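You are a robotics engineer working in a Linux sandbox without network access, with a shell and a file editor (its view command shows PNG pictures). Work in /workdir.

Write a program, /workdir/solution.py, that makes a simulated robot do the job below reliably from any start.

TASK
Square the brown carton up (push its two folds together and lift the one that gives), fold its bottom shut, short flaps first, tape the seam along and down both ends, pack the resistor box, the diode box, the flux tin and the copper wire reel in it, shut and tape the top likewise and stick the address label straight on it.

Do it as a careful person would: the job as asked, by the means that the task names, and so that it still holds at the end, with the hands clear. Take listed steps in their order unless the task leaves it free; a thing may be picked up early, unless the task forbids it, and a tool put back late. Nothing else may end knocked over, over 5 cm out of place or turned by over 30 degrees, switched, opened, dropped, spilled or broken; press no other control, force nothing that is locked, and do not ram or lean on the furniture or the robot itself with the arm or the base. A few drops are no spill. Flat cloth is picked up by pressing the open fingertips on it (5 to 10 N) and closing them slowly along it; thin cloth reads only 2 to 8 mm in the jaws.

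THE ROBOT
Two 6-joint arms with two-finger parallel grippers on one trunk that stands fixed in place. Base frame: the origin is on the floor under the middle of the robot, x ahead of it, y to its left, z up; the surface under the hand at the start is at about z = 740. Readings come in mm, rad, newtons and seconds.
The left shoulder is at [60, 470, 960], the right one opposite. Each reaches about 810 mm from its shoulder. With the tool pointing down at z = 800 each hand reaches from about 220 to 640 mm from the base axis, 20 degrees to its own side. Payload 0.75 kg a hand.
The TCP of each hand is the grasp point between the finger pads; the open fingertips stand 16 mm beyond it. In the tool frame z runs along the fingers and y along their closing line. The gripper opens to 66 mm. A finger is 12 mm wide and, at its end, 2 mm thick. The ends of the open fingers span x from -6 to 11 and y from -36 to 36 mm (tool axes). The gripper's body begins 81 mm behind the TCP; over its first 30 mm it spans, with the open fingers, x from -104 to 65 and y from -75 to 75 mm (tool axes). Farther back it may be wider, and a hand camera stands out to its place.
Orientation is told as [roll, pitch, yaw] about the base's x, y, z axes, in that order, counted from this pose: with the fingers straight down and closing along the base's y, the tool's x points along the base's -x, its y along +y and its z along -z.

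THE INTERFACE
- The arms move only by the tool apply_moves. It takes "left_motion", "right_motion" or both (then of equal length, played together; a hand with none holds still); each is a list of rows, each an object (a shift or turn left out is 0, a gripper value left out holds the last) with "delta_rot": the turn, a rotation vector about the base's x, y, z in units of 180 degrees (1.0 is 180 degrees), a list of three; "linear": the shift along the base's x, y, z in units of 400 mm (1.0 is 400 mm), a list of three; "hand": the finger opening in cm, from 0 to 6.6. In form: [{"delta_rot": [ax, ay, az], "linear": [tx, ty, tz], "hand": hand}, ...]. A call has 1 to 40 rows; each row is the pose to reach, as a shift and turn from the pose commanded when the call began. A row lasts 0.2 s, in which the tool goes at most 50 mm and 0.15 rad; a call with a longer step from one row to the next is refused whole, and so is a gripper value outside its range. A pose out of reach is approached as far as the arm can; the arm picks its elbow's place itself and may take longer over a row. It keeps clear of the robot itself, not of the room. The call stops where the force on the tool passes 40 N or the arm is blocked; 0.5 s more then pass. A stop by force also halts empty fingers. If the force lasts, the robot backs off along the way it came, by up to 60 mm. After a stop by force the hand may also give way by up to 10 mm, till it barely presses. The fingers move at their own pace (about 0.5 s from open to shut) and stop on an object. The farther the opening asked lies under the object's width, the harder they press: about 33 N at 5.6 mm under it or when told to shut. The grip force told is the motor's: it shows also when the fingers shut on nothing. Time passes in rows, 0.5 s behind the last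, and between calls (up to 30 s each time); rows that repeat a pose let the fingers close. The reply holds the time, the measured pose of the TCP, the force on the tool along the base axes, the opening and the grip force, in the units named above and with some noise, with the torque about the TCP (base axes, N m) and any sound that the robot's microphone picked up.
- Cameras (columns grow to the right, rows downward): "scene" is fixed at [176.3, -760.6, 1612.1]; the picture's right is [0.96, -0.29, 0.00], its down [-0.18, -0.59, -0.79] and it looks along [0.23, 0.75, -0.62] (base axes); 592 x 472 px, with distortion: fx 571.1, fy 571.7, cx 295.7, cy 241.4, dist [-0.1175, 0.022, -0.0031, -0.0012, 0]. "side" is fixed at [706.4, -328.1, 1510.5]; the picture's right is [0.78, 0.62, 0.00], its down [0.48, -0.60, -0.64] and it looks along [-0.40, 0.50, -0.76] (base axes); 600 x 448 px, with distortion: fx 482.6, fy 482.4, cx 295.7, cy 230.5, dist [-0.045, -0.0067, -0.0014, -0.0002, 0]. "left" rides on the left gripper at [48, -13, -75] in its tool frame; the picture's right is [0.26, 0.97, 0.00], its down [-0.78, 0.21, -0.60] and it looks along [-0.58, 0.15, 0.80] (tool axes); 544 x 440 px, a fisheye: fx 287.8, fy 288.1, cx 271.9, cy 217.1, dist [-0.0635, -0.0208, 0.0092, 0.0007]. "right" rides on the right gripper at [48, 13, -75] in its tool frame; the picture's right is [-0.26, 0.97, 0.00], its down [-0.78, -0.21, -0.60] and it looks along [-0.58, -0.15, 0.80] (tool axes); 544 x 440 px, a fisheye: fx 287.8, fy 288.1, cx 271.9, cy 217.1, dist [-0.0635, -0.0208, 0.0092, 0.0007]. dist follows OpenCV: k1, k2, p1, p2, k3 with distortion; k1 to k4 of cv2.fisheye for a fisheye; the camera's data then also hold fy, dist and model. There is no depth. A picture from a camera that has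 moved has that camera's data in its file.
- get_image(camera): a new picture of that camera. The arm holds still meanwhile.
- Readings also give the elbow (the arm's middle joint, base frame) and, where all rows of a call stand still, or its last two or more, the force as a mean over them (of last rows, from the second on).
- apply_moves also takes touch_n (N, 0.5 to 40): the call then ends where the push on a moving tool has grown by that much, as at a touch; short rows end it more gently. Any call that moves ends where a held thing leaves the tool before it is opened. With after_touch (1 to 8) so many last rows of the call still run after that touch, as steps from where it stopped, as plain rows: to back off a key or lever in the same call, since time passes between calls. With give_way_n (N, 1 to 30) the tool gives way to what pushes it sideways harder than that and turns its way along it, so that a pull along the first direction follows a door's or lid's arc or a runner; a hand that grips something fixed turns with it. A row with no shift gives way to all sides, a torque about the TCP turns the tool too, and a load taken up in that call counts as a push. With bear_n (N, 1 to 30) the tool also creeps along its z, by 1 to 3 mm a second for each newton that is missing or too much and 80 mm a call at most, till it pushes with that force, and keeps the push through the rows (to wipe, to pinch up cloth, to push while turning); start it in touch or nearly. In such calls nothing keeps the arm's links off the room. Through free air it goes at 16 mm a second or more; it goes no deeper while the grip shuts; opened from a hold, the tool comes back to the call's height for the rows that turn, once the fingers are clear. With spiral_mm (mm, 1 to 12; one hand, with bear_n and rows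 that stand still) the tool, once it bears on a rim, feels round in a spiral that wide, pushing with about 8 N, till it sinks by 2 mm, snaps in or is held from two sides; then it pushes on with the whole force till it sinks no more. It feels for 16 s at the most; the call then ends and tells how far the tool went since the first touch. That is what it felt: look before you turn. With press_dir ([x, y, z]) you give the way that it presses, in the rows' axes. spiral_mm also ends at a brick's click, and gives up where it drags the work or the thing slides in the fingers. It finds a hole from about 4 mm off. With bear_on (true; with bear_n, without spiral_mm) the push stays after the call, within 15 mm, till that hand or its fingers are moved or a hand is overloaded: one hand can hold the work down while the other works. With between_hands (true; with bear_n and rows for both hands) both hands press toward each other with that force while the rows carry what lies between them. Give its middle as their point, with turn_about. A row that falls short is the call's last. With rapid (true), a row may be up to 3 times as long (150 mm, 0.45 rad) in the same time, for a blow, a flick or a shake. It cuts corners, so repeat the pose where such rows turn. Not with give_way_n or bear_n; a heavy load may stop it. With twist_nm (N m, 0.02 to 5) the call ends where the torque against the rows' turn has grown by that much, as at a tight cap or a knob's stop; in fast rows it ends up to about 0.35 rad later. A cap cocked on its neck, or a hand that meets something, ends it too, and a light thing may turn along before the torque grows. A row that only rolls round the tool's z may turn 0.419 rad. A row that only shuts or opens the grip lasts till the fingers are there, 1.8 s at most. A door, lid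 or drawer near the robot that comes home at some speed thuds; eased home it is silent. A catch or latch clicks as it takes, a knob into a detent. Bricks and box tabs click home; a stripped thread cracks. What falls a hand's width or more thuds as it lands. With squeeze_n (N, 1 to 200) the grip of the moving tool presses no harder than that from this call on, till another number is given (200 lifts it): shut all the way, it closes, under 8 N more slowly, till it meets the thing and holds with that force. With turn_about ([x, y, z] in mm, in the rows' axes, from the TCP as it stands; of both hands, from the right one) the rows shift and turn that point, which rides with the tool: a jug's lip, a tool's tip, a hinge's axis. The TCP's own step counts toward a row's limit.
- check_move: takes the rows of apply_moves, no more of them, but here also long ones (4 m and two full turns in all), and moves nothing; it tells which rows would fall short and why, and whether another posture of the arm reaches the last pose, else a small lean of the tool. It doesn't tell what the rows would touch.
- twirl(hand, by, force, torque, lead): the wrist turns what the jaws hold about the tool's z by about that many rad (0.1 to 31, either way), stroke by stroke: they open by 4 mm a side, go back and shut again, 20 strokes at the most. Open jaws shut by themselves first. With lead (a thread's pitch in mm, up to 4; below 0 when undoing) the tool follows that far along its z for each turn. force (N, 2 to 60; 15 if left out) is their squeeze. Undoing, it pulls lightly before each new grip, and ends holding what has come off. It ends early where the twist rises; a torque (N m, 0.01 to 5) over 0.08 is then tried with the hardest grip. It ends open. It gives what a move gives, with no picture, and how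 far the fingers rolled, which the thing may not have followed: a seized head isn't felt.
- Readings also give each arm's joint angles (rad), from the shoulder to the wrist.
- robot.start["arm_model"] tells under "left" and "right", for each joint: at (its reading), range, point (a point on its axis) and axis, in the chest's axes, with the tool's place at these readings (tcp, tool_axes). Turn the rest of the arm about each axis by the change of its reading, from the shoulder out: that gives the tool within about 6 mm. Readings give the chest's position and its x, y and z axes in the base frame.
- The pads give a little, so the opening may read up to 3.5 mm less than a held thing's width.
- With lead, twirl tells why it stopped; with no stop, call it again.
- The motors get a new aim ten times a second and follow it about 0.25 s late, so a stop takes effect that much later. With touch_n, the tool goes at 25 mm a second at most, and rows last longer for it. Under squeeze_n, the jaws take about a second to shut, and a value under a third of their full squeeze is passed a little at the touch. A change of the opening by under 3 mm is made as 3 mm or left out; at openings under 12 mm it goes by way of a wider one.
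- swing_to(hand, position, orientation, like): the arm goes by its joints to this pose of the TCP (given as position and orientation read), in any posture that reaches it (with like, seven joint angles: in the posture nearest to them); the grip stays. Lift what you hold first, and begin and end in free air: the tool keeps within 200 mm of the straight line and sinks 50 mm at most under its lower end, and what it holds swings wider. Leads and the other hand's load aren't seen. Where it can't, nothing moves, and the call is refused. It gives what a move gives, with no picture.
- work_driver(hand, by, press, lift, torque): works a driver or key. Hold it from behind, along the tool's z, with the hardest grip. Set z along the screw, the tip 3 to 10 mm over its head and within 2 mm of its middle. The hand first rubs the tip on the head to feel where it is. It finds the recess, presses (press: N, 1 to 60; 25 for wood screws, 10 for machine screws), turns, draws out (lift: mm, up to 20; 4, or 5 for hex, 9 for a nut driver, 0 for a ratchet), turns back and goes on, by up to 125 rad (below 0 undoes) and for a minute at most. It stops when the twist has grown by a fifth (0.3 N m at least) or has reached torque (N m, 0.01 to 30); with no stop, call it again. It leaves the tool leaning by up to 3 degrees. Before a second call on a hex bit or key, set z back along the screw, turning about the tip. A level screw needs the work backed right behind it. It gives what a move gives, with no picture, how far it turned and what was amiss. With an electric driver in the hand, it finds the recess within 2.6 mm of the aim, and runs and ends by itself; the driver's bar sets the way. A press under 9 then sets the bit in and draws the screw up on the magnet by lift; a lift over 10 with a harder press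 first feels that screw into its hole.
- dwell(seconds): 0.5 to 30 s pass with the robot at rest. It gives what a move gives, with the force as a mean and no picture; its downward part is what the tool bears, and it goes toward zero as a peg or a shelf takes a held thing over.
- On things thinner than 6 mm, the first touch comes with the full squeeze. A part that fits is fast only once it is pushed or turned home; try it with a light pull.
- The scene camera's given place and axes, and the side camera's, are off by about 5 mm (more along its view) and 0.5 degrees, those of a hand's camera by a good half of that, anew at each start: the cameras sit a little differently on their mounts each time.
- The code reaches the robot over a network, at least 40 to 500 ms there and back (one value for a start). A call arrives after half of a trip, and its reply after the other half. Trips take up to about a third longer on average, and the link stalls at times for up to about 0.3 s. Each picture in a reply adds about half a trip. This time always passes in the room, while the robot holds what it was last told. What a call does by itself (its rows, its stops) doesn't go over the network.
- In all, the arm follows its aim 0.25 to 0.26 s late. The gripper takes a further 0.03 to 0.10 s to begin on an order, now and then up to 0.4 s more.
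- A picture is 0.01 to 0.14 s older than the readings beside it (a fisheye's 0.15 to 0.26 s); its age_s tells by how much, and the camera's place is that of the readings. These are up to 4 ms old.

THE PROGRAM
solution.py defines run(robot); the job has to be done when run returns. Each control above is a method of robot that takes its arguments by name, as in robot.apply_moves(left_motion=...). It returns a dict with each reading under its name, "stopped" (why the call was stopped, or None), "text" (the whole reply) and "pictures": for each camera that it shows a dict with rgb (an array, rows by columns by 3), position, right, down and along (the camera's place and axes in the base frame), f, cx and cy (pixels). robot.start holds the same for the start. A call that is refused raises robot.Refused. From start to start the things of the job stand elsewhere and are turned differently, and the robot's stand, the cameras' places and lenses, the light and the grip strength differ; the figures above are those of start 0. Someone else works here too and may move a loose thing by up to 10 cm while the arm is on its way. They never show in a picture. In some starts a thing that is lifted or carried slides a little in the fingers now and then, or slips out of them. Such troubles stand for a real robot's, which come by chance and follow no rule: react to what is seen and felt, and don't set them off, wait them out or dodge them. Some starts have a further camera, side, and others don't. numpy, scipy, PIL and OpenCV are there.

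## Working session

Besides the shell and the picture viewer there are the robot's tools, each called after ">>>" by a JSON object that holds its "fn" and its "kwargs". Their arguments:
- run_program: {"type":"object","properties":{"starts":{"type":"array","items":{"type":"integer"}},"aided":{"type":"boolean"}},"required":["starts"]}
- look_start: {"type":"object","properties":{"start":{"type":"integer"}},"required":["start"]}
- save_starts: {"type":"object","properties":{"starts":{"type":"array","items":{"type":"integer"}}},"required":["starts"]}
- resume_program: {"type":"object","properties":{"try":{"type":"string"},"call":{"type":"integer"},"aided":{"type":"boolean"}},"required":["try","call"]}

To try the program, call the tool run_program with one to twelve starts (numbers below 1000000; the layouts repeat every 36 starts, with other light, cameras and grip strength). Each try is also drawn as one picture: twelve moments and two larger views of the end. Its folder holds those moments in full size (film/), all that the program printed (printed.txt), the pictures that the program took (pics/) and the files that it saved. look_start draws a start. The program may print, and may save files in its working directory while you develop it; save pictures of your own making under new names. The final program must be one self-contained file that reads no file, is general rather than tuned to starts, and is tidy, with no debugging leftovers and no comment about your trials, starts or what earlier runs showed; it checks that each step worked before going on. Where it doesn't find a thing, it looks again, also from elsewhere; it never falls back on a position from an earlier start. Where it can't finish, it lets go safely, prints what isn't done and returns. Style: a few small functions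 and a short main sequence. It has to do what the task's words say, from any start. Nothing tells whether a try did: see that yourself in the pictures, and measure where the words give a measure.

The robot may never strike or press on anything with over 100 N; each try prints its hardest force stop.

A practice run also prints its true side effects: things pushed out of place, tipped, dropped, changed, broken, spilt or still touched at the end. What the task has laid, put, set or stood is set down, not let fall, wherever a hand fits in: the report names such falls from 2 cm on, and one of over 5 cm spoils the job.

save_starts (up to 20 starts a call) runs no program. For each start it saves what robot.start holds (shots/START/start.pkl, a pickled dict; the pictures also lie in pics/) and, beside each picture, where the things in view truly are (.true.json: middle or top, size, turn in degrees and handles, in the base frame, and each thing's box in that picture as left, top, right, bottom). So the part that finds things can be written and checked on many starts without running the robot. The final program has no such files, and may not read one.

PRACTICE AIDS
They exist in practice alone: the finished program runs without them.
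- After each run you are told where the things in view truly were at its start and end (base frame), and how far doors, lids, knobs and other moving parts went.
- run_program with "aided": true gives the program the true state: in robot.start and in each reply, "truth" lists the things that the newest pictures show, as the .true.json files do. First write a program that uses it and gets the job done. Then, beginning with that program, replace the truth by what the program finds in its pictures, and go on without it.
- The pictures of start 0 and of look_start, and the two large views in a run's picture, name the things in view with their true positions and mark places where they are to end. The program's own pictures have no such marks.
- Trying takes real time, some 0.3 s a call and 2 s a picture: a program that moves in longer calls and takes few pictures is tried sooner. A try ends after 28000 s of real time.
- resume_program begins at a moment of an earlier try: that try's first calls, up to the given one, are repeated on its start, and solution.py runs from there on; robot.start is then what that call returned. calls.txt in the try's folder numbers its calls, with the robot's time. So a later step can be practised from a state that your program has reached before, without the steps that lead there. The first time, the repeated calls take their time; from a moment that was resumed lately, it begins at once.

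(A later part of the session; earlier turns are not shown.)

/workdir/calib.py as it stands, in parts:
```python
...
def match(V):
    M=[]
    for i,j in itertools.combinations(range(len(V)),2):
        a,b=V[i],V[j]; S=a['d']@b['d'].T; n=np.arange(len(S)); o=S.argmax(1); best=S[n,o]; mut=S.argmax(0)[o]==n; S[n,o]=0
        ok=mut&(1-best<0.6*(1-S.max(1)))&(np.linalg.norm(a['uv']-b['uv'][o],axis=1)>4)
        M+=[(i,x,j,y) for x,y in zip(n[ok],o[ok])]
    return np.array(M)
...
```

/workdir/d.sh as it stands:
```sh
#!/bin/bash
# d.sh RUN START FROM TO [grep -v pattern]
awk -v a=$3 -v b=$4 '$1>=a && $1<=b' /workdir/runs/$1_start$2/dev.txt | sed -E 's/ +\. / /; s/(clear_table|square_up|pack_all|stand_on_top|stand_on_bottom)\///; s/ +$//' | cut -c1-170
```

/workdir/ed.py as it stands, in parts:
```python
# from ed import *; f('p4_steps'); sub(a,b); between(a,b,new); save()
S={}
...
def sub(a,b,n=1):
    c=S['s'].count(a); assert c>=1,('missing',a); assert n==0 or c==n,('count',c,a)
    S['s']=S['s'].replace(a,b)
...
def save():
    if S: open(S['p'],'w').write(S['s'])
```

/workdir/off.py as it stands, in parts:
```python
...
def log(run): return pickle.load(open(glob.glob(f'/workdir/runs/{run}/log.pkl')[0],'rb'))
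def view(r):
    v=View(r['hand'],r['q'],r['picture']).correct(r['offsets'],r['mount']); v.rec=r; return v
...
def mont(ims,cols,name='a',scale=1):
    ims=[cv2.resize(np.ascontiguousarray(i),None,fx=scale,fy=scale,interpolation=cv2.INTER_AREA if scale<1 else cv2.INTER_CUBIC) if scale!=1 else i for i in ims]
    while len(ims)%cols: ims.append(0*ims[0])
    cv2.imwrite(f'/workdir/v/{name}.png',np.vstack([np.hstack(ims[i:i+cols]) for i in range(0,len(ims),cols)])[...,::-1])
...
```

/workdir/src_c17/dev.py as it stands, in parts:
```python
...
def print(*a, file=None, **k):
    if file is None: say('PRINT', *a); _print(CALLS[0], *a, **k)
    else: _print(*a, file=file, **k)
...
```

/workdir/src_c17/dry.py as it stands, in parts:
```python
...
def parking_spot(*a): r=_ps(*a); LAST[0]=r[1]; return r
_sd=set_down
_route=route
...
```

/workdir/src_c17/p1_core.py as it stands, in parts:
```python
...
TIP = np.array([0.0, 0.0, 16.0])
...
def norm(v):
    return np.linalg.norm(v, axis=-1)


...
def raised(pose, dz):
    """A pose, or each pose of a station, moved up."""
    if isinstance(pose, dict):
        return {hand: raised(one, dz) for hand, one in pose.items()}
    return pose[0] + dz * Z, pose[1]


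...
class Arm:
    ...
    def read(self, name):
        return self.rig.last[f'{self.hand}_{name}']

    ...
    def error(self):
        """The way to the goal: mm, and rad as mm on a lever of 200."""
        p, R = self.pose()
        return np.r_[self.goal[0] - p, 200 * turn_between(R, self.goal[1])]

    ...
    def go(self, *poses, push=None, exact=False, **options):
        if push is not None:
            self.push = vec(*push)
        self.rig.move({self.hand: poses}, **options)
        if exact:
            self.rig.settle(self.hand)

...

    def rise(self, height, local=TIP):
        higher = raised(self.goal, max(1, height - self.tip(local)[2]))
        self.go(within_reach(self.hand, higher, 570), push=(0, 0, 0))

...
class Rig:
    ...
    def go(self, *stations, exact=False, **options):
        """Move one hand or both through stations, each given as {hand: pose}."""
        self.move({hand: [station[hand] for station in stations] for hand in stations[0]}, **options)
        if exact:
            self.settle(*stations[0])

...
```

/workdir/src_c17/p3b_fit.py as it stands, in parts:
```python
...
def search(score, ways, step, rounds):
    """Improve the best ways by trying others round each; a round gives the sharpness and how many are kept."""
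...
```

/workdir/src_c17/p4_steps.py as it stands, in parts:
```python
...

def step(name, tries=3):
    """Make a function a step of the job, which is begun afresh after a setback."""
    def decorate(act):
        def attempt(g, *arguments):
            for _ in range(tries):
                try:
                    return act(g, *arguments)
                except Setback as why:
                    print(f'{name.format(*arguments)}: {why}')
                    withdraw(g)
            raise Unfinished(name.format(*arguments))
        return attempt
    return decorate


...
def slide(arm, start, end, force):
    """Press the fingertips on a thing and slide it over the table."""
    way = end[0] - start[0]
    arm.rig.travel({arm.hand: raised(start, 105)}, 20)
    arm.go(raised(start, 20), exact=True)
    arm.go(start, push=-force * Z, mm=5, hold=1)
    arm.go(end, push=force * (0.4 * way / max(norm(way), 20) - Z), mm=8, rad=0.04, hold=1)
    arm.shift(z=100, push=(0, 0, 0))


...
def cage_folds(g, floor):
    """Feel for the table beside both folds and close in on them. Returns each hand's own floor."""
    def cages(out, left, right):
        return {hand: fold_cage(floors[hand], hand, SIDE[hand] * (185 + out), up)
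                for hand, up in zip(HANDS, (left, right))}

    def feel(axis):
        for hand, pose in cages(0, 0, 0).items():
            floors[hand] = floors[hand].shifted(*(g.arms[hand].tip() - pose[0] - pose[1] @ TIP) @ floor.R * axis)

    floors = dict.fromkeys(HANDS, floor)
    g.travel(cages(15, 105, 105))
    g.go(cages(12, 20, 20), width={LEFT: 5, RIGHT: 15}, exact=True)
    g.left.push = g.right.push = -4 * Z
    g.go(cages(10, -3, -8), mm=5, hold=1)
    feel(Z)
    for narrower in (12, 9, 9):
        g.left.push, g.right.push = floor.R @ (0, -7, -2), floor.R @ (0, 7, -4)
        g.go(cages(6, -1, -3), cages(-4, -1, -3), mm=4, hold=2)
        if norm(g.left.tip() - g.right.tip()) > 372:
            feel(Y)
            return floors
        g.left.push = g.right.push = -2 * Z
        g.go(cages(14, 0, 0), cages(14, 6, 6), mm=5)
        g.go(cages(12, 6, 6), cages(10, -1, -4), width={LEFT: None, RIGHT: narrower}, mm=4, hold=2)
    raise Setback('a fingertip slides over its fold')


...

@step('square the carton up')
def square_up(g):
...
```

```bash
cd /workdir; for s in 2012 2013 2014 2015 2016 2017 2018 2020 2021; do echo $s; grep -h "INJECT \|held thing left" runs/118_start$s/dev.txt | grep -v PRINT | sed 's/pack_goods.//; s/set_down/sd/' | cut -c1-190; done; ./d.sh 118 2019 193 203 | cut -c1-150;  ./d.sh 118 2019 213 222 | cut -c1-150; ./d.sh 118 2019 255 271 | cut -c1-150
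```

```text
2012
523 INJECT pack_all/pack/sd at 381,240,950 resi 309,259,763 t8 diod 383,258,761 t0 flux 430,-46,753 t0 copp 313,-57,756 t0
561 INJECT pack_all/pack/sd at 299,335,948 resi 309,259,762 t8 diod 383,258,761 t0 flux 278,332,760 t0 copp 313,-57,756 t0
597 INJECT pack_all/pack/sd at 390,163,968 resi 309,260,762 t8 diod 383,260,761 t0 flux 278,333,760 t0 copp 360,345,762 t173
2013
108 INJECT clear_table/park/sd at 483,68,897 resi 318,-4,755 t0 diod 467,59,761 t12 flux 536,-93,753 t0 copp 317,-107,756 t0
141 INJECT clear_table/park/sd at 483,-47,864 resi 318,-4,755 t0 diod 475,-38,754 t0 flux 536,-93,753 t0 copp 317,-107,756 t0
337    . fold_shorts/crease t645 l 303,104,887 e0,1,-1 F-2,2,1 w10 stopped in row 6 (left hand): the held thing left the tool; the commanded pose is now the measured one 
541 INJECT pack_all/pack/sd at 321,227,952 resi 342,316,763 t180 diod 451,-106,754 t0 flux 484,-49,753 t0 copp 317,-107,756 t0
2014
429 INJECT pack_all/pack/sd at 334,203,954 resi 346,284,762 t180 diod 425,29,754 t0 flux 459,-107,753 t0 copp 382,-101,756 t0
2015
103 INJECT clear_table/park/sd at 322,-13,865 resi 317,5,755 t0 diod 432,-15,754 t0 flux 415,-111,753 t0 copp 317,-85,756 t0
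252    . push_shorts_singly/crease t552 l 482,228,887 e1,0,-1 F2,0,2 w12 stopped in row 2 (left hand): the held thing left the tool; the commanded pose is now the measured one 
489 INJECT pack_all/pack/sd at 317,236,953 resi 278,240,762 t0 diod 432,-15,754 t0 flux 415,-111,753 t0 copp 317,-85,756 t0
527 INJECT pack_all/pack/sd at 445,15,963 resi 278,240,762 t0 diod 442,29,754 t0 flux 415,-111,753 t0 copp 317,-85,756 t0
562 INJECT pack_all/pack/pick at 419,-116,866 resi 278,240,762 t0 diod 442,29,754 t0 flux 414,-110,753 t0 copp 317,-85,756 t0
628    . pack_all/pack/pick t1351 l 322,-91,872 e-2,1,-4 F-5,7,-1 w0 stopped in row 5 (left hand): the held thing left the tool; the commanded pose is now the measured one 
2016
109 INJECT clear_table/park/pick at 356,23,840 resi 322,143,755 t0 diod 365,39,754 t0 flux 406,-71,753 t0 copp 324,-79,756 t0
140 INJECT clear_table/park/pick at 355,26,756 resi 322,143,755 t0 diod 364,40,755 t0 flux 406,-71,753 t0 copp 324,-79,756 t0
179 INJECT clear_table/park/sd at 381,-3,876 resi 322,143,755 t0 diod 380,10,754 t0 flux 406,-71,753 t0 copp 324,-79,756 t0
2017
226    . push_shorts_singly/crease t462 l 489,224,888 e0,0,-2 F1,0,0 w14 stopped in row 1 (left hand): the held thing left the tool; the commanded pose is now the measured one 
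227    . push_shorts_singly/crease t463 l 489,225,888 e0,0,0 F1,-2,1 w10 stopped (left hand): the held thing left the tool; the commanded pose is now the measured one 
474 INJECT pack_all/pack/sd at 317,238,807 resi 308,255,762 t0 diod 390,-105,754 t0 flux 287,-65,753 t0 copp 471,22,756 t0
628    . fold_shorts/crease t1243 l 482,214,812 e-2,1,1 F2,-1,3 w10 stopped in row 6 (left hand): the held thing left the tool; the commanded pose is now the measured one 
2018
104 INJECT clear_table/park/pick at 341,36,871 resi 321,29,755 t0 diod 442,46,754 t0 flux 444,-86,753 t0 copp 354,-105,756 t0
153 INJECT clear_table/park/pick at 448,33,755 resi 328,-40,755 t0 diod 438,49,754 t0 flux 444,-86,753 t0 copp 354,-105,756 t0
190 INJECT clear_table/park/sd at 432,-36,799 resi 328,-40,755 t0 diod 425,-25,754 t0 flux 444,-86,753 t0 copp 354,-105,756 t0
338    . push_shorts_singly/crease t650 l 485,225,886 e0,0,0 F2,-1,2 w14 stopped in row 2 (left hand): the held thing left the tool; the commanded pose is now the measured one 
339    . push_shorts_singly/crease t651 l 486,225,886 e0,0,0 F2,0,2 w9 stopped (left hand): the held thing left the tool; the commanded pose is now the measured one 
569 INJECT pack_all/pack/sd at 432,106,964 resi 328,-40,755 t0 diod 423,122,754 t0 flux 444,-86,753 t0 copp 354,-105,756 t0
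774    . fold_shorts/crease t1529 l 477,218,814 e-1,0,-1 F0,-1,3 w13 stopped in row 1 (left hand): the held thing left the tool; the commanded pose is now the measured one 
775    . fold_shorts/crease t1529 l 477,218,814 e-1,-1,0 F3,-1,0 w9 stopped (left hand): the held thing left the tool; the commanded pose is now the measured one 
792    . fold_shorts/crease t1562 l 286,115,813 e1,2,0 F1,2,2 w14 stopped in row 1 (left hand): the held thing left the tool; the commanded pose is now the measured one 
2020
226    . push_shorts_singly/crease t507 l 484,219,888 e1,0,-2 F1,-1,0 w10 stopped in row 5 (left hand): the held thing left the tool; the commanded pose is now the measured one 
460 INJECT pack_all/pack/sd at 442,77,960 resi 330,-42,755 t0 diod 427,84,754 t0 flux 372,-132,753 t0 copp 312,-112,756 t0
536 INJECT pack_all/pack/sd at 357,57,955 resi 330,-42,755 t0 diod 427,84,754 t0 flux 299,335,760 t0 copp 344,64,756 t0
607 INJECT pack_all/pack/pick at 347,62,814 resi 307,261,762 t0 diod 427,84,754 t0 flux 299,335,760 t0 copp 339,72,756 t0
682 INJECT pack_all/pack/sd at 407,158,957 resi 310,263,762 t8 diod 433,112,754 t180 flux 297,337,760 t0 copp 366,342,763 t7
2021
216    . push_shorts_singly/crease t471 l 488,228,887 e-1,1,-1 F2,0,3 w11 stopped in row 5 (left hand): the held thing left the tool; the commanded pose is now the measured one 
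434 INJECT pack_all/pack/sd at 349,65,965 resi 338,85,755 t0 diod 459,19,754 t0 flux 458,-87,753 t0 copp 367,-69,756 t0
471 INJECT pack_all/pack/sd at 448,92,952 resi 338,85,755 t0 diod 433,100,754 t0 flux 458,-87,753 t0 copp 367,-69,756 t0
540 INJECT pack_all/pack/pick at 369,-77,820 resi 338,85,755 t0 diod 433,100,754 t0 flux 297,331,760 t0 copp 362,-60,756 t0
675 INJECT pack_all/park/sd at 417,54,864 resi 300,274,762 t0 diod 427,62,754 t0 flux 287,343,760 t0 copp 355,355,763 t7
794    . fold_shorts/crease t1689 l 292,111,814 e0,2,-2 F-1,0,0 w11 stopped in row 4 (left hand): the held thing left the tool; the commanded pose is now the measured one 
195 find_carton carton TRUE 450,255,746 y-6 llying s2 c0 n0 f0 r0 l0 t1 GOT 447,259,745 y-6 llying s2 c0 n0 f0 r0 l0 q88,16 1.4s
196 lay_ready/drag/slide t375 r 290,-298,1027 e0,-2,3 F3,2,1 w66
197 lay_ready/drag/slide t378 l 450,290,855 e0,-1,-2 F2,0,3 w20
198 lay_ready/drag/slide t379 l 450,289,770 e0,-1,-2 F3,-1,1 w20
199 lay_ready/drag/slide t380 l 450,290,767 e0,-1,1 F1,0,3 w20
200 lay_ready/drag/slide t382 l 448,291,757 e2,-2,-9 F-2,0,5 w20 stopped in row 5 (left hand): the force on the tool passed its limit at 43 N (the rea
201 lay_ready/drag/slide t383 l 448,291,757 e0,0,0 F0,0,2 w20
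202 lay_ready/drag/slide t384 r 289,-301,1026 e0,0,0 F-1,0,-1 w66
202 PRINT square the carton up: stopped in row 5 (left hand): the force on the tool passed its limit at 43 N (the readings are from after the stop); t
203 withdraw/release t384 l 448,291,757 e0,0,0 F0,0,-1 w20
214 find_carton carton TRUE 451,252,746 y-6 llying s2 c0 n0 f0 r0 l0 t1 GOT 448,256,745 y-5 llying s2 c0 n0 f0 r0 l0 q79,13 1.3s
215 lay_ready/drag/slide t404 r 291,-299,1028 e-1,-1,1 F3,2,2 w66
216 lay_ready/drag/slide t407 l 451,287,854 e0,-1,-1 F2,-1,3 w20
217 lay_ready/drag/slide t408 l 451,286,770 e0,0,-2 F2,-1,3 w20
218 lay_ready/drag/slide t409 l 451,286,767 e0,0,1 F1,0,2 w20
219 lay_ready/drag/slide t411 l 448,286,757 e2,-1,-9 F-2,1,6 w20 stopped in row 5 (left hand): the force on the tool passed its limit at 43 N (the rea
220 lay_ready/drag/slide t412 l 448,286,757 e0,0,0 F0,-1,1 w20
221 lay_ready/drag/slide t413 r 289,-301,1027 e0,0,0 F1,0,2 w66
221 PRINT square the carton up: stopped in row 5 (left hand): the force on the tool passed its limit at 43 N (the readings are from after the stop); t
222 withdraw/release t414 l 448,286,758 e0,0,0 F1,0,-2 w20
255 lay_ready/find_carton t473 l 346,364,1062 e0,0,3 F6,-3,2 w66
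256 lay_ready/find_carton t477 r 251,78,1008 e0,1,-2 F-2,-7,-1 w66
260 lay_ready/find_carton carton TRUE 367,279,746 y1 llying s2 c0 n0 f0 r0 l0 t1 GOT 364,283,745 y1 llying s2 c0 n0 f0 r0 l0 q99,50 1.3s
261 cage_folds t484 l 362,486,847 e0,1,-1 F1,1,2 w66
262 cage_folds t488 r 373,75,852 e-1,-1,-2 F-6,-6,0 w66
263 cage_folds t489 l 362,484,764 e0,0,-2 F1,1,2 w5 r 373,75,765 e-1,2,-1 F-2,-3,2 w15
264 cage_folds t490 l 362,484,761 e0,0,1 F1,1,2 w5 r 371,79,765 e0,-2,0 F-3,-4,2 w15
265 cage_folds t491 r 370,75,762 e2,3,3 F5,7,-4 w15
266 cage_folds t492 r 372,77,765 e0,0,0 F-3,-5,2 w15
267 cage_folds t494 l 360,483,744 e2,-1,-5 F-13,5,35 w3 r 374,81,748 e-2,-1,-11 F-7,-16,18 w15
268 cage_folds t495 l 360,482,745 e2,-14,-2 F0,1,2 w3 r 374,84,749 e-2,10,-4 F2,4,-1 w15 stopped in row 2 (left hand): the force on the tool passed it
269 cage_folds t496 l 360,482,745 e0,0,0 F1,-1,-2 w3
270 cage_folds t497 r 373,83,748 e0,0,0 F-2,-2,-2 w15
270 PRINT square the carton up: stopped in row 2 (left hand): the force on the tool passed its limit at 42 N (the readings are from after the stop); t
271 withdraw/release t497 l 360,482,745 e0,0,0 F1,1,-1 w3
```

```bash
cd /workdir; cat > t42.py <<'E'
import re,glob,sys,collections,numpy as np
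D=collections.defaultdict(list); S=collections.defaultdict(list)
runs=[d for p in sys.argv[1:] for d in sorted(glob.glob(f'runs/{p}_*/dev.txt'))]
for f in runs:
    M=collections.defaultdict(float)
    for l in open(f):
        m=re.match(r'\d+\s+\. (\S+) t',l)
        if not m: continue
        w='/'.join(m[1].split('/')[-2:])
        for h,F in re.findall(r' ([lr]) \S+ e\S+ F(\S+)',l):
            M[w,h]=max(M[w,h],np.linalg.norm(eval(F)))
        if 'passed its limit' in l: S[w].append(f.split('/')[1])
    for k,v in M.items(): D[k].append(v)
print(len(runs))
for k,v in sorted(D.items(),key=lambda kv:-max(kv[1]))[:22]: print(k,len(v),np.percentile(v,[10,50,90,100]).round().astype(int),S.get(k[0],''))
print(dict(S))
E
python3 t42.py 107 108 110 117 118; sed -n 240,309p src/p1_core.py
```

```text
50
('square_up/cage_folds', 'r') 48 [26 30 35 38] ['110_start1008', '117_start2008', '118_start2019']
('square_up/cage_folds', 'l') 48 [17 23 29 38] ['110_start1008', '117_start2008', '118_start2019']
('tip_over', 'r') 47 [25 27 29 37] 
('drag/slide', 'l') 48 [22 25 31 37] ['118_start2019', '118_start2019']
('pick/straddle', 'l') 38 [10 12 15 33] 
('tip_over', 'l') 47 [21 23 26 31] 
('fold_longs/fold', 'l') 47 [13 17 24 29] 
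('tape/roll_tape', 'r') 47 [24 26 29 29] 
('stick_label/lay_label', 'l') 39 [21 24 27 29] 
('pop/press_folds', 'l') 47 [23 25 26 28] 
('tape/hold_down', 'r') 47 [19 23 26 28] 
('pop/press_folds', 'r') 47 [17 20 23 28] 
('reach_gun/slide', 'l') 2 [25 26 27 28] 
('fold_longs/fold', 'r') 47 [ 8  9 10 26] 
('stick_label/take_label', 'r') 39 [12 16 21 26] 
('park/pick', 'l') 48 [ 5  7 14 22] 
('pack/set_down', 'l') 47 [ 7 10 15 22] 
('stand_on_top/stand_up', 'l') 47 [ 7 11 18 21] 
('stand_on_bottom/stand_up', 'l') 47 [ 7 11 16 20] 
('draw_out/slide', 'l') 16 [ 4 13 19 20] 
('draw_out/slide', 'r') 16 [ 3  5 18 20] 
('square_up/overfold', 'r') 47 [15 17 18 20] 
{'square_up/cage_folds': ['110_start1008', '117_start2008', '118_start2019'], 'drag/slide': ['118_start2019', '118_start2019']}

    def reading(self):
        return vec(*self.read('position')), Rotation.from_euler('xyz', self.read('orientation')).as_matrix() @ DOWN

    def joints(self):
        return np.delete(self.read('joint angles'), 2)

    def width(self):
        return self.read('gripper_width')

    def pose(self):
        (p, R), q = self.reading(), self.joints()
        (p0, R0), (p1, R1) = forward(self.hand, q), forward(self.hand, q + self.offsets)
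        return p + p1 - p0, R1 @ R0.T @ R

    def tip(self, local=TIP):
        p, R = self.pose()
        return p + R @ local

    def error(self):
        """The way to the goal: mm, and rad as mm on a lever of 200."""
        p, R = self.pose()
        return np.r_[self.goal[0] - p, 200 * turn_between(R, self.goal[1])]

    def order(self, pose):
        """Take a pose as the goal and work out what the motors have to be told for it."""
        pose = within_reach(self.hand, pose)
        q = inverse(self.hand, pose, self.q[4])
        self.heading = np.clip(self.heading + (q - self.q) / 0.004, -1, 1)
        self.learned *= np.exp(-abs(q - self.q).max())
        self.q, self.goal, load = q, pose, weight_torques(self.hand, q)
        axes, points, p, R = chain(self.hand, q)
        work = (np.cross(axes, p + R @ self.lever - points) @ self.push
                + np.cross(axes, p + R @ TIP - points)[:, 2] * self.weight)
        lead = (work / 1000 / STIFFNESS - SAG * load + self.heading * (TRAIL + TRAIL_PER_NM * abs(load))
                + (self.learned[0] * (1 - self.heading) + self.learned[1] * (1 + self.heading)) / 2)
        p1, R1 = forward(self.hand, q - self.offsets + lead)
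        return pose[0] + p1 - p, R1 @ R.T @ pose[1]

    def learn(self):
        """Move the edges of each joint's friction band by the error that is left."""
        axes, points, p, _ = chain(self.hand, self.q)
        J = np.vstack([np.cross(axes, p - points).T, 200 * axes.T])
        miss = J.T @ np.linalg.solve(J @ J.T + 400 * np.eye(6), self.error())
        for j in np.flatnonzero(abs(miss) > 0.0015):
            edge, before = int(miss[j] > 0), self.heading[j]
            self.heading[j] = np.sign(miss[j])
            if before * self.heading[j] > 0.5:
                self.learned[:, j] += miss[j]
            else:
                self.learned[edge, j] += miss[j] / 2
                self.learned[1 - edge, j] += miss[j] * abs(before)
        self.learned = np.clip(self.learned, -0.04, 0.04)

    def swing(self, pose, bend):
        """Go by the joints, which also makes the commanded pose known."""
        self.q, self.heading = inverse(self.hand, pose, bend), np.zeros(6)
        p, R = self.order(pose)
        self.rig.call('swing_to', hand=self.hand, position=list(p), like=list(np.insert(self.q, 2, 0)),
                      orientation=list(Rotation.from_matrix(R @ DOWN).as_euler('xyz')))
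        self.told = p, R

    def anchor(self):
        """Stop pushing and take the place where the hand stands as its goal."""
        self.push, self.learned = np.zeros(3), np.zeros((2, 6))
        try:
            self.swing(self.pose(), self.joints()[4])
        except Setback:
            self.told = self.reading()
```

```bash
cd /workdir; cat > t43.py <<'E'
import re,glob,sys,collections,numpy as np
runs=[d for p in sys.argv[1:] for d in sorted(glob.glob(f'runs/{p}_*/dev.txt'))]
for f in runs:
    L=open(f).read().split('\n')
    c=[l for l in L if 'square_up/cage_folds' in l and ' l ' in l and ' r ' in l]
    P=[re.findall(r' ([lr]) (\S+) e(\S+) F(\S+)',l) for l in c]
    P=[[[np.array(eval(x)) for x in h[1:]] for h in p] for p in P]
    P=[p for p in P if p[0][0][2]<752][:2]
    if len(P)<2: continue
    a,b=P
    s=[l for l in L if 'drag/slide' in l and re.search(r' l \d+,\d+,7[45]\d ',l)][:2]
    print(f.split('/')[1][:14], 'L z%d e%d F%d|%d'%(a[0][0][2],a[0][1][2],a[0][2][2],np.linalg.norm(a[0][2])),'R z%d e%d F%d|%d'%(a[1][0][2],a[1][1][2],a[1][2][2],np.linalg.norm(a[1][2])),
      ' close d%d ey%d,%d F%d,%d Fz%d,%d'%(np.linalg.norm(b[0][0]-b[1][0]),b[0][1][1],b[1][1][1],np.linalg.norm(b[0][2]),np.linalg.norm(b[1][2]),b[0][2][2],b[1][2][2]),
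      ' drag',*['z%s e%s F%s'%tuple(x.split(',')[2] for x in re.findall(r' l (\S+) e(\S+) F(\S+)',l)[0]) for l in s])
E
python3 t43.py 108 117 118
```

```text
108_start11 L z740 e-2 F18|20 R z743 e-6 F16|24  close d381 ey-5,1 F17,33 Fz0,15  drag z750 e-2 F21 z751 e-3 F7
108_start15 L z740 e-2 F18|18 R z744 e-7 F14|19  close d381 ey-5,1 F18,33 Fz3,14  drag z751 e-3 F20 z751 e-3 F8
108_start29 L z742 e-3 F20|23 R z744 e-8 F16|24  close d377 ey-3,0 F16,26 Fz2,12  drag z752 e-4 F25 z752 e-4 F10
108_start31 L z742 e-4 F15|16 R z746 e-9 F18|27  close d380 ey-5,0 F15,27 Fz2,10  drag z750 e-2 F19 z750 e-2 F6
108_start32 L z742 e-3 F23|26 R z746 e-9 F20|27  close d380 ey-4,1 F17,30 Fz3,13  drag z753 e-5 F27 z753 e-5 F10
108_start44 L z739 e-1 F8|8 R z743 e-7 F17|23  close d380 ey-4,2 F19,30 Fz7,13  drag z750 e-2 F24 z751 e-3 F9
108_start48 L z739 e0 F11|12 R z743 e-7 F16|24  close d380 ey-5,-1 F16,22 Fz4,12  drag z749 e-1 F23 z750 e-2 F7
108_start49 L z739 e0 F13|15 R z744 e-7 F14|20  close d382 ey-6,1 F18,26 Fz6,11  drag z749 e-1 F21 z750 e-2 F8
108_start52 L z742 e-3 F18|19 R z746 e-10 F23|34  close d381 ey-5,1 F17,31 Fz4,13  drag z752 e-4 F23 z753 e-5 F9
108_start53 L z742 e-4 F21|24 R z745 e-8 F17|24  close d379 ey-3,2 F13,25 Fz0,11  drag z753 e-5 F26 z753 e-5 F9
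108_start57 L z741 e-3 F24|27 R z747 e-10 F21|28  close d380 ey-4,1 F16,30 Fz3,13  drag z750 e-2 F22 z751 e-3 F7
108_start62 L z742 e-3 F25|27 R z744 e-7 F18|28  close d381 ey-6,0 F20,34 Fz4,14  drag z753 e-5 F27 z754 e-6 F11
117_start2000 L z739 e0 F13|13 R z743 e-7 F15|22  close d381 ey-8,-1 F23,25 Fz12,11  drag z749 e-1 F27 z750 e-2 F8
117_start2001 L z741 e-2 F22|25 R z747 e-10 F24|35  close d369 ey0,-6 F9,14 Fz1,8  drag z750 e-2 F24 z750 e-2 F8
117_start2002 L z739 e0 F20|22 R z743 e-6 F17|28  close d378 ey-4,-1 F21,26 Fz12,12  drag z750 e-2 F20 z750 e-2 F8
117_start2003 L z743 e-4 F23|25 R z749 e-12 F18|23  close d365 ey2,-7 F8,16 Fz1,8  drag z755 e-7 F19 z754 e-6 F10
117_start2004 L z740 e-1 F17|18 R z743 e-6 F14|20  close d381 ey-5,1 F18,28 Fz2,12  drag z750 e-2 F22 z752 e-4 F11
117_start2005 L z742 e-3 F25|28 R z745 e-8 F18|25  close d382 ey-8,0 F20,30 Fz6,12  drag z751 e-3 F25 z751 e-3 F8
117_start2006 L z741 e-3 F20|22 R z745 e-8 F16|24  close d381 ey-4,2 F16,27 Fz1,11  drag z753 e-5 F28 z754 e-6 F10
117_start2007 L z742 e-3 F20|22 R z745 e-9 F19|28  close d378 ey-4,0 F15,31 Fz0,13  drag z752 e-4 F24 z753 e-5 F9
117_start2008 L z739 e0 F20|21 R z744 e-7 F16|22  close d383 ey-9,-1 F1,5 Fz-1,5  drag z748 e0 F19 z749 e-1 F6
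117_start2009 L z742 e-3 F20|23 R z744 e-7 F16|23  close d378 ey-4,-1 F15,26 Fz2,10  drag z752 e-4 F25 z752 e-4 F11
117_start2010 L z740 e-1 F6|7 R z743 e-6 F16|22  close d379 ey-3,1 F15,24 Fz0,12  drag z749 e-1 F22 z750 e-2 F6
117_start2011 L z742 e-4 F25|27 R z746 e-9 F20|28  close d380 ey-6,0 F19,32 Fz5,14  drag z749 e-1 F23 z750 e-2 F7
118_start2012 L z742 e-4 F24|26 R z747 e-10 F18|24  close d380 ey-5,0 F17,30 Fz0,12  drag z753 e-5 F31 z753 e-5 F10
118_start2013 L z743 e-5 F25|28 R z747 e-10 F18|26  close d366 ey1,-7 F10,16 Fz1,7  drag z750 e-2 F36 z750 e-2 F21
118_start2014 L z742 e-4 F29|32 R z747 e-10 F22|28  close d381 ey-6,0 F19,36 Fz3,17  drag z753 e-5 F25 z753 e-5 F12
118_start2015 L z740 e-1 F16|18 R z744 e-7 F16|22  close d379 ey-3,1 F16,29 Fz2,12  drag z750 e-2 F20 z750 e-2 F8
118_start2017 L z740 e-2 F16|17 R z744 e-8 F17|25  close d379 ey-3,1 F15,32 Fz-1,14  drag z751 e-3 F25 z751 e-3 F7
118_start2018 L z747 e-8 F28|30 R z745 e-9 F23|35  close d376 ey-2,-2 F12,30 Fz-1,13  drag z752 e-4 F28 z752 e-4 F9
118_start2019 L z744 e-5 F35|37 R z748 e-11 F18|25  close d398 ey-14,10 F2,4 Fz2,-1  drag z757 e-9 F5 z757 e0 F2
118_start2020 L z740 e-1 F14|15 R z739 e-2 F11|18  close d379 ey-6,-1 F19,28 Fz5,11  drag z748 e0 F17 z749 e-1 F5
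118_start2021 L z741 e-2 F20|22 R z743 e-6 F12|16  close d377 ey-4,0 F16,25 Fz2,9  drag z751 e-3 F25 z751 e-3 F8
```

```bash
cd /workdir; python3 - <<'E'
from ed import *
f('p1_core')
sub('''    def rise(self, height, local=TIP):''', '''    def land(self, pose, push):
        """Come down in small steps and press. Returns how far over the pose a high surface has made it stay."""
        for up in (11, 7, 3):
            self.go(raised(pose, up), mm=4)
            if self.error()[2] < -4:
                break
        up = max(0, up - self.error()[2] - 4.5)
        self.go(raised(pose, up), push=push, mm=4, hold=1)
        return up

    def rise(self, height, local=TIP):''')
f('p4_steps')
sub('''    arm.go(start, push=-force * Z, mm=5, hold=1)
    arm.go(end, push''', '''    up = arm.land(start, -force * Z)
    arm.go(raised(end, up), push''')
sub('''    g.left.push = g.right.push = -4 * Z
    g.go(cages(10, -3, -8), mm=5, hold=1)
''', '''    g.left.land(cages(10, -3, 0)[LEFT], -4 * Z)
    g.right.go(cages(10, 0, -8)[RIGHT], push=-4 * Z, mm=5, hold=1)
''')
sub("g.go(cages(6, -1, -3), cages(-4, -1, -3), mm=4, hold=2)", "g.go(cages(6, 0, -3), cages(-4, 0, -3), mm=4, hold=2)")
sub("g.go(cages(12, 6, 6), cages(10, -1, -4), width", "g.go(cages(12, 6, 6), cages(10, 0, -4), width")
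sub("@step('square the carton up')", "@step('square the carton up', tries=5)")
sub("def step(name, tries=3):", "def step(name, tries=4):")
save()
E
sed -n 66,99p src/p3b_fit.py; grep -n "^GOODS" -A2 src/*.py; grep -n "def tint_maps" -B22 -A12 src/p3*.py | cut -d- -f3- | cut -c1-130 | head -70; ./d.sh 118 2020 683 700 | grep TRUE | cut -c1-170;  ./d.sh 118 2014 430 450 | grep TRUE | cut -c1-170
```

```text
    run, middle = (ends[..., 1, :] - ends[..., 0, :]) @ (1, 1j) + 0.01, (ends[..., 0, :] + ends[..., 1, :]) / 2
    found = sample(view.edges[level], middle)
    return (found[..., :2] @ (1, -1j) * run / run.conj()).real, found[..., 2], abs(run)


# ---------------------------------------------------------------- patterns, and where they fit

def strokes(ends, count=8):
    """Lines cut into short pieces, all given by their ends."""
    ends = np.reshape(ends, (-1, 2, 3))
    points = np.linspace(ends[:, 0], ends[:, 1], count + 1)
    return np.stack([points[:-1], points[1:]], axis=2).reshape(-1, 2, 3)


def rectangle(x, y, z, half_x, half_y):
    corners = (x, y, z) + vec((-1, -1, 0), (1, -1, 0), (1, 1, 0), (-1, 1, 0)) * (half_x, half_y, 0)
    return strokes(np.stack([corners, np.roll(corners, 1, axis=0)], axis=1), 6)


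def circle(x, y, z, radius, first=0, last=360, count=24):
    angles = np.linspace(first, last, count + 1)
    points = (x, y, z) + radius * np.c_[cos(angles), sin(angles), 0 * angles]
    return np.stack([points[:-1], points[1:]], axis=1)


def good_pattern(name):
    """A pattern holds a thing's edges, and lines on and round it with the tint that they have or lack."""
    (x, y, z), tint = vec(*GOODS[name]) / 2, dict(zip(GOODS, ('blue', 'red', 'yellow', 'black')))[name]
    if x == y:
        return [circle(0, 0, z, x)], [(circle(0, 0, z, x - 5), tint, True), (circle(0, 0, z, x + 6), tint, False)]
    return ([rectangle(0, 0, z, x, y), rectangle(0, -0.24 * y, z, x - 3, 0.62 * y)],
            [(rectangle(0, 0, z, x - 1.5, y - 1.5), tint, True), (rectangle(x / 2, 0.7 * y, z, x / 3, 2), tint, True),
             (rectangle(0, -0.24 * y, z, x - 7, 0.4 * y), 'pale', True)])

src/p3_find.py:5:GOODS = {'resistor box': (84, 50, 30), 'diode box': (66, 44, 28), 'flux tin': (51, 51, 26),
src/p3_find.py-6-         'copper wire reel': (52, 52, 32)}
src/p3_find.py-7-# For each flap: the outward normal of its wall, and how far out and up its hinge is.
    brightest = np.max([cv2.blur(view.rgb[..., 1], (3, 3)) for view in views], axis=0)
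    dark = brightest < 0.45 * np.sort(brightest, axis=None)[-30000]
    return cv2.dilate(np.uint8(dark), np.ones((7, 7))) > 0


def table_colour(views, blind):
    spots = np.mgrid[300:640:10, -130:580:10, TABLE:TABLE + 1].reshape(3, -1).T
    found = np.vstack([sample(hues(view) * ~blind[..., None], view.pixels(spots)) for view in views])
    return np.median(found[found[:, 2] > 3], axis=0)


def prepare(view, blind, table):
    """Give a view its edges, from much blurred to sharp: their strength at twice their angle, and 1 if not blind."""
    view.blind, view.hues = blind, hues(view) - np.float32(table)
    dx, dy = (cv2.Sobel(view.hues, -1, *order) for order in ((1, 0), (0, 1)))
    power = (dx * dx + dy * dy).sum(2)
    usual = blurred(power, 3) + 8 * np.median(power[~blind])
    edges = np.dstack([(dy * dy - dx * dx).sum(2), -2 * (dx * dy).sum(2), usual]) * (~blind / usual)[..., None]
    view.edges = [blurred(edges, sigma) for sigma in BLURS]
    return view


src/p3b_fit.py:56:def tint_maps(view, tint, wanted):
    """How much each pixel has a tint, or lacks it, from much blurred to sharp."""
    middle, spread = TINTS[tint]
    like = np.exp(-norm((view.hues - middle) / spread) ** 4 / 4)
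    return [blurred((like if wanted else 1 - like) * ~view.blind, sigma) for sigma in BLURS]


def on_edges(view, pieces, level):
    """For each piece of a line: how well it lies on an edge that runs its way, whether it is in view, its length."""
    ends = view.pixels(pieces)
    run, middle = (ends[..., 1, :] - ends[..., 0, :]) @ (1, 1j) + 0.01, (ends[..., 0, :] + ends[..., 1, :]) / 2
    found = sample(view.edges[level], middle)
    return (found[..., :2] @ (1, -1j) * run / run.conj()).real, found[..., 2], abs(run)
692 pack_goods/unpacked/find_carton carton TRUE 342,294,792 y4 lstanding s92 c1 n0 f0 r-49 l-51 t0 GOT 342,295,792 y4 lstanding s92 c1 n-1 f-1 r-52 l-51 q71 3.0s
695 pack_goods/unpacked packed diode box TRUE 433,112,754 y-43  GOT None q0 0.3s
439 pack_goods/unpacked/find_carton carton TRUE 348,285,792 y5 lstanding s92 c1 n0 f0 r-52 l-52 t0 GOT 348,284,792 y6 lstanding s92 c1 n-1 f-2 r-53 l-51 q92 2.6s
442 pack_goods/unpacked packed resistor box TRUE 346,284,762 y42  GOT None q26 0.3s
442 pack_goods/unpacked packed diode box TRUE 425,29,754 y-118  GOT None q0 0.3s
442 pack_goods/unpacked packed flux tin TRUE 459,-107,753 y176  GOT None q2 0.1s
442 pack_goods/unpacked packed copper wire reel TRUE 382,-101,756 y167  GOT None q28 0.1s
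448 pack_goods/find_goods/find_good good resistor box TRUE 346,284,762 y42  GOT None q17,5 3.6s
```

```bash
cd /workdir; python3 - <<'E'
from off import *
ims=[]
for run,kinds in (('118_start2020',('good',)),('118_start2014',('packed',)),('118_start2013',('packed',)),('118_start2012',('packed',))):
    L=log(run); e=[e for e in L if e['kind'] in kinds][-1]
    print(run,e.keys(),len(e['views']))
    ims.append(view(e['views'][0]).rgb)
mont(ims,2)
E
```

```text
118_start2020 dict_keys(['kind', 'args', 'views', 'prior', 'true', 'T', 'got', 'where', 'call']) 2
118_start2014 dict_keys(['kind', 'args', 'views', 'prior', 'true', 'T', 'got', 'where', 'call']) 1
118_start2013 dict_keys(['kind', 'args', 'views', 'prior', 'true', 'T', 'got', 'where', 'call']) 1
118_start2012 dict_keys(['kind', 'args', 'views', 'prior', 'true', 'T', 'got', 'where', 'call']) 1
```

View /workdir/v/a.png

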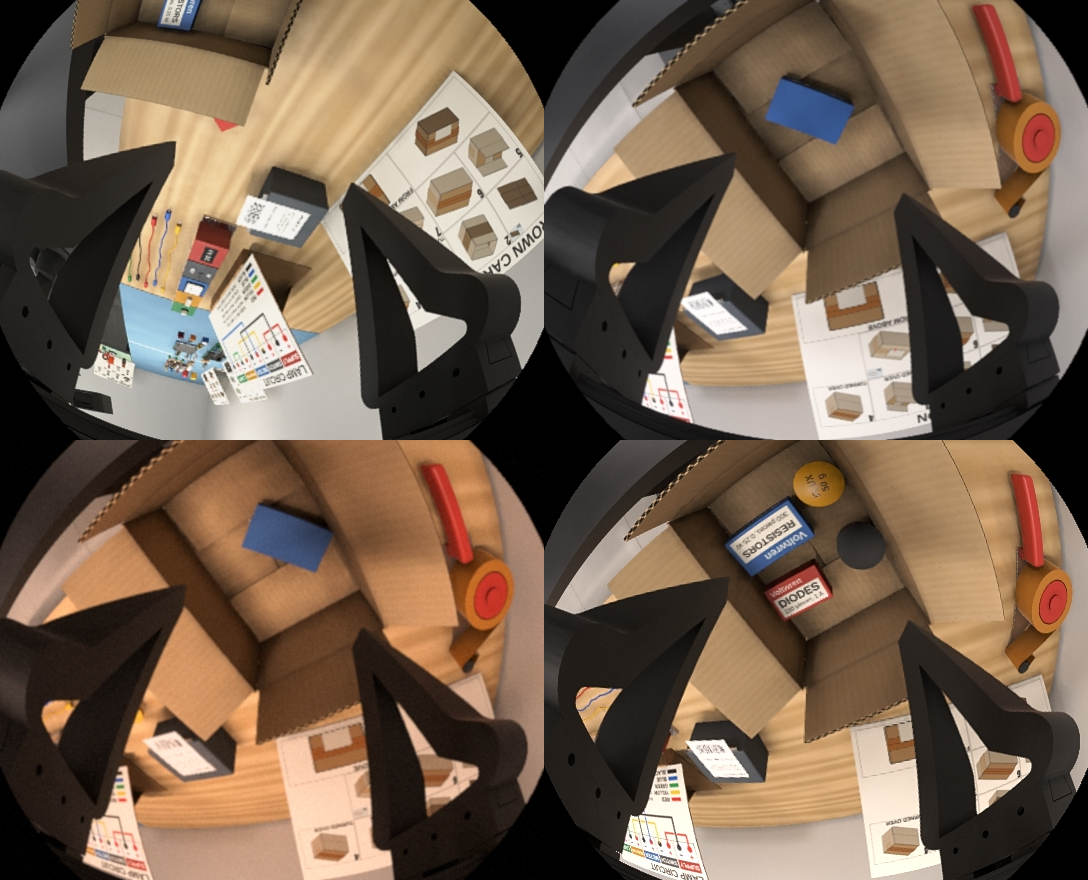

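```bash
cd /workdir; for f in $(grep -l "held thing left" runs/*/printed.txt | sed 's/printed.txt/dev.txt/'); do [ -f $f ] && grep -H "\. .*\(pack\|park\|label\).*held thing left" $f | sed 's/runs.//; s/.dev.txt//; s/stopped.*//' | cut -c1-110; done; ls runs/117_start2009; sed -n 1,49p src/p3c_look.py; sed -n 637,668p src/p4_steps.py
```

```text
090_start2:552    . pack_all/pack/pick t1131 l 449,-94,868 e2,1,-6 F2,-4,0 w0 
095_start13:519    . pack_all/pack_goods/pack/pick t1065 l 403,-80,864 e0,-3,-2 F-4,6,-2 w0 
095_start16:584    . pack_all/pack_goods/pack/pick t1198 l 384,-23,869 e-1,-1,-3 F0,0,0 w0 
096_start11:122    . clear_table/park/pick t260 l 412,-58,862 e-3,-1,0 F-2,3,0 w0 
107_start30:544    . pack_all/pack_goods/pack/set_down t1099 l 327,-70,887 e40,391,68 F1,-3,0 w0 
107_start31:525    . pack_all/pack_goods/pack/set_down t1055 l 432,-71,1011 e-109,305,-54 F1,-2,-2 w0 
108_start53:564    . pack_all/pack_goods/pack/pick t1273 l 400,-47,869 e1,1,-3 F1,-2,0 w0 
110_start1011:529    . pack_all/pack_goods/pack/pick t1109 l 342,-106,864 e2,1,4 F-5,10,-2 w0 
110_start1011:642    . pack_all/pack_goods/park/pick t1310 r 477,-70,863 e0,-4,-1 F-2,-3,-1 w0 
110_start1011:771    . pack_all/pack_goods/pack/pick t1533 l 385,-104,862 e1,1,4 F4,-5,1 w0 
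117_start2009:477    . pack_all/pack_goods/pack/pick t987 l 615,157,862 e0,0,4 F0,0,-3 w0 
118_start2015:628    . pack_all/pack_goods/pack/pick t1351 l 322,-91,872 e-2,1,-4 F-5,7,-1 w0 
calls.txt
dev.txt
film
film.png
log.pkl
pics
printed.txt
solution.py
states.pkl


# ---------------------------------------------------------------- looking for things

CAMERA, CLEAR_SIGHT = vec(48, 0, -75), turn(Y, -14) @ Z


def viewpoint(arm, point, distance, heading, tilt):
    """A free pose, near the one wished for, whose camera has the point clear of the fingers."""
    room = arm.gauge()

    def pose(way):
        return at(point, aim(heading + way[0], tilt + way[1]), CAMERA + (distance + way[2]) * CLEAR_SIGHT)

    ways = itertools.product((0, -15, 15, -30, 30), (0, -10, 10, 20), (0, 50))
    return pose(max(ways, key=lambda way: min(room(inverse(arm.hand, pose(way))), 35) - norm(way) / 8))


def look(arm):
    return prepare(photograph(arm), arm.blind, arm.table)


def looks(g, sights):
    """Pictures of the free hands from their sights, and then from elsewhere, as long as asked for."""
    for shift in (0, 30, -30):
        hands = [hand for hand in sights if hand not in g.holding]
        for hand in hands:
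            point, distance, heading, tilt = sights[hand]
            pose = viewpoint(g.arms[hand], point, distance + abs(shift), heading + shift, tilt)
            g.arms[hand].travel(pose, OPEN)
        yield [look(g.arms[hand]) for hand in hands]


def first_found(name, fit, attempts):
    for views in attempts:
        place = fit(views)
        if place is not None:
            return place
    raise Setback(f'the {name} is not to be seen')


def survey(g):
    """Looks at the right part of the table; the last one serves as long as nothing is touched."""
    if g.survey:
        yield g.survey
    for g.survey in looks(g, {LEFT: (vec(480, 130, TABLE), 430, -50, 10), RIGHT: (vec(410, -20, TABLE), 380, 45, 0)}):
        yield g.survey



@step('open the long flaps wide')
def splay(g):
    box = find_carton(g)

    def station(angle, off):
        return {LEFT: on_flap(box, 'left', angle, -off, aim(0, -10), 56),
                RIGHT: on_flap(box, 'right', angle, -off, aim(5, 45), 56)}

    start = max(box.shape['left'], box.shape['right'])
    g.travel(raised(station(start, 28), 70), 0)
    g.go(raised(station(start, 28), 35), exact=True)
    g.go(station(start, 25), *[station(angle, 3) for angle in np.linspace(start, -100, 11)], mm=6, hold=10)
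    g.go(station(-70, 8), station(-50, 8), raised(station(-40, 20), 70), mm=10)
    expect(g, left=-50, right=-50)
    box = find_carton(g)
    require(max(box.shape['left'], box.shape['right']) < -40, 'they spring back')


@step('move the open carton')
def haul(g, y, yaw):
    box = find_carton(g)
    side = np.sign(y - box.p[1])
    sweep(g, box, sidestep(box, y, yaw), 75 * side, side)
    require(abs(find_carton(g).p[1] - y) < 15, 'it does not follow')


# Each good's place along the carton, out of the short flaps' sweep, and the long wall that it goes to.
SLOTS = dict(zip(GOODS, ((-34, -1), (34, -1), (-40, 1), (27, 1))))


def pack(g, name):
```

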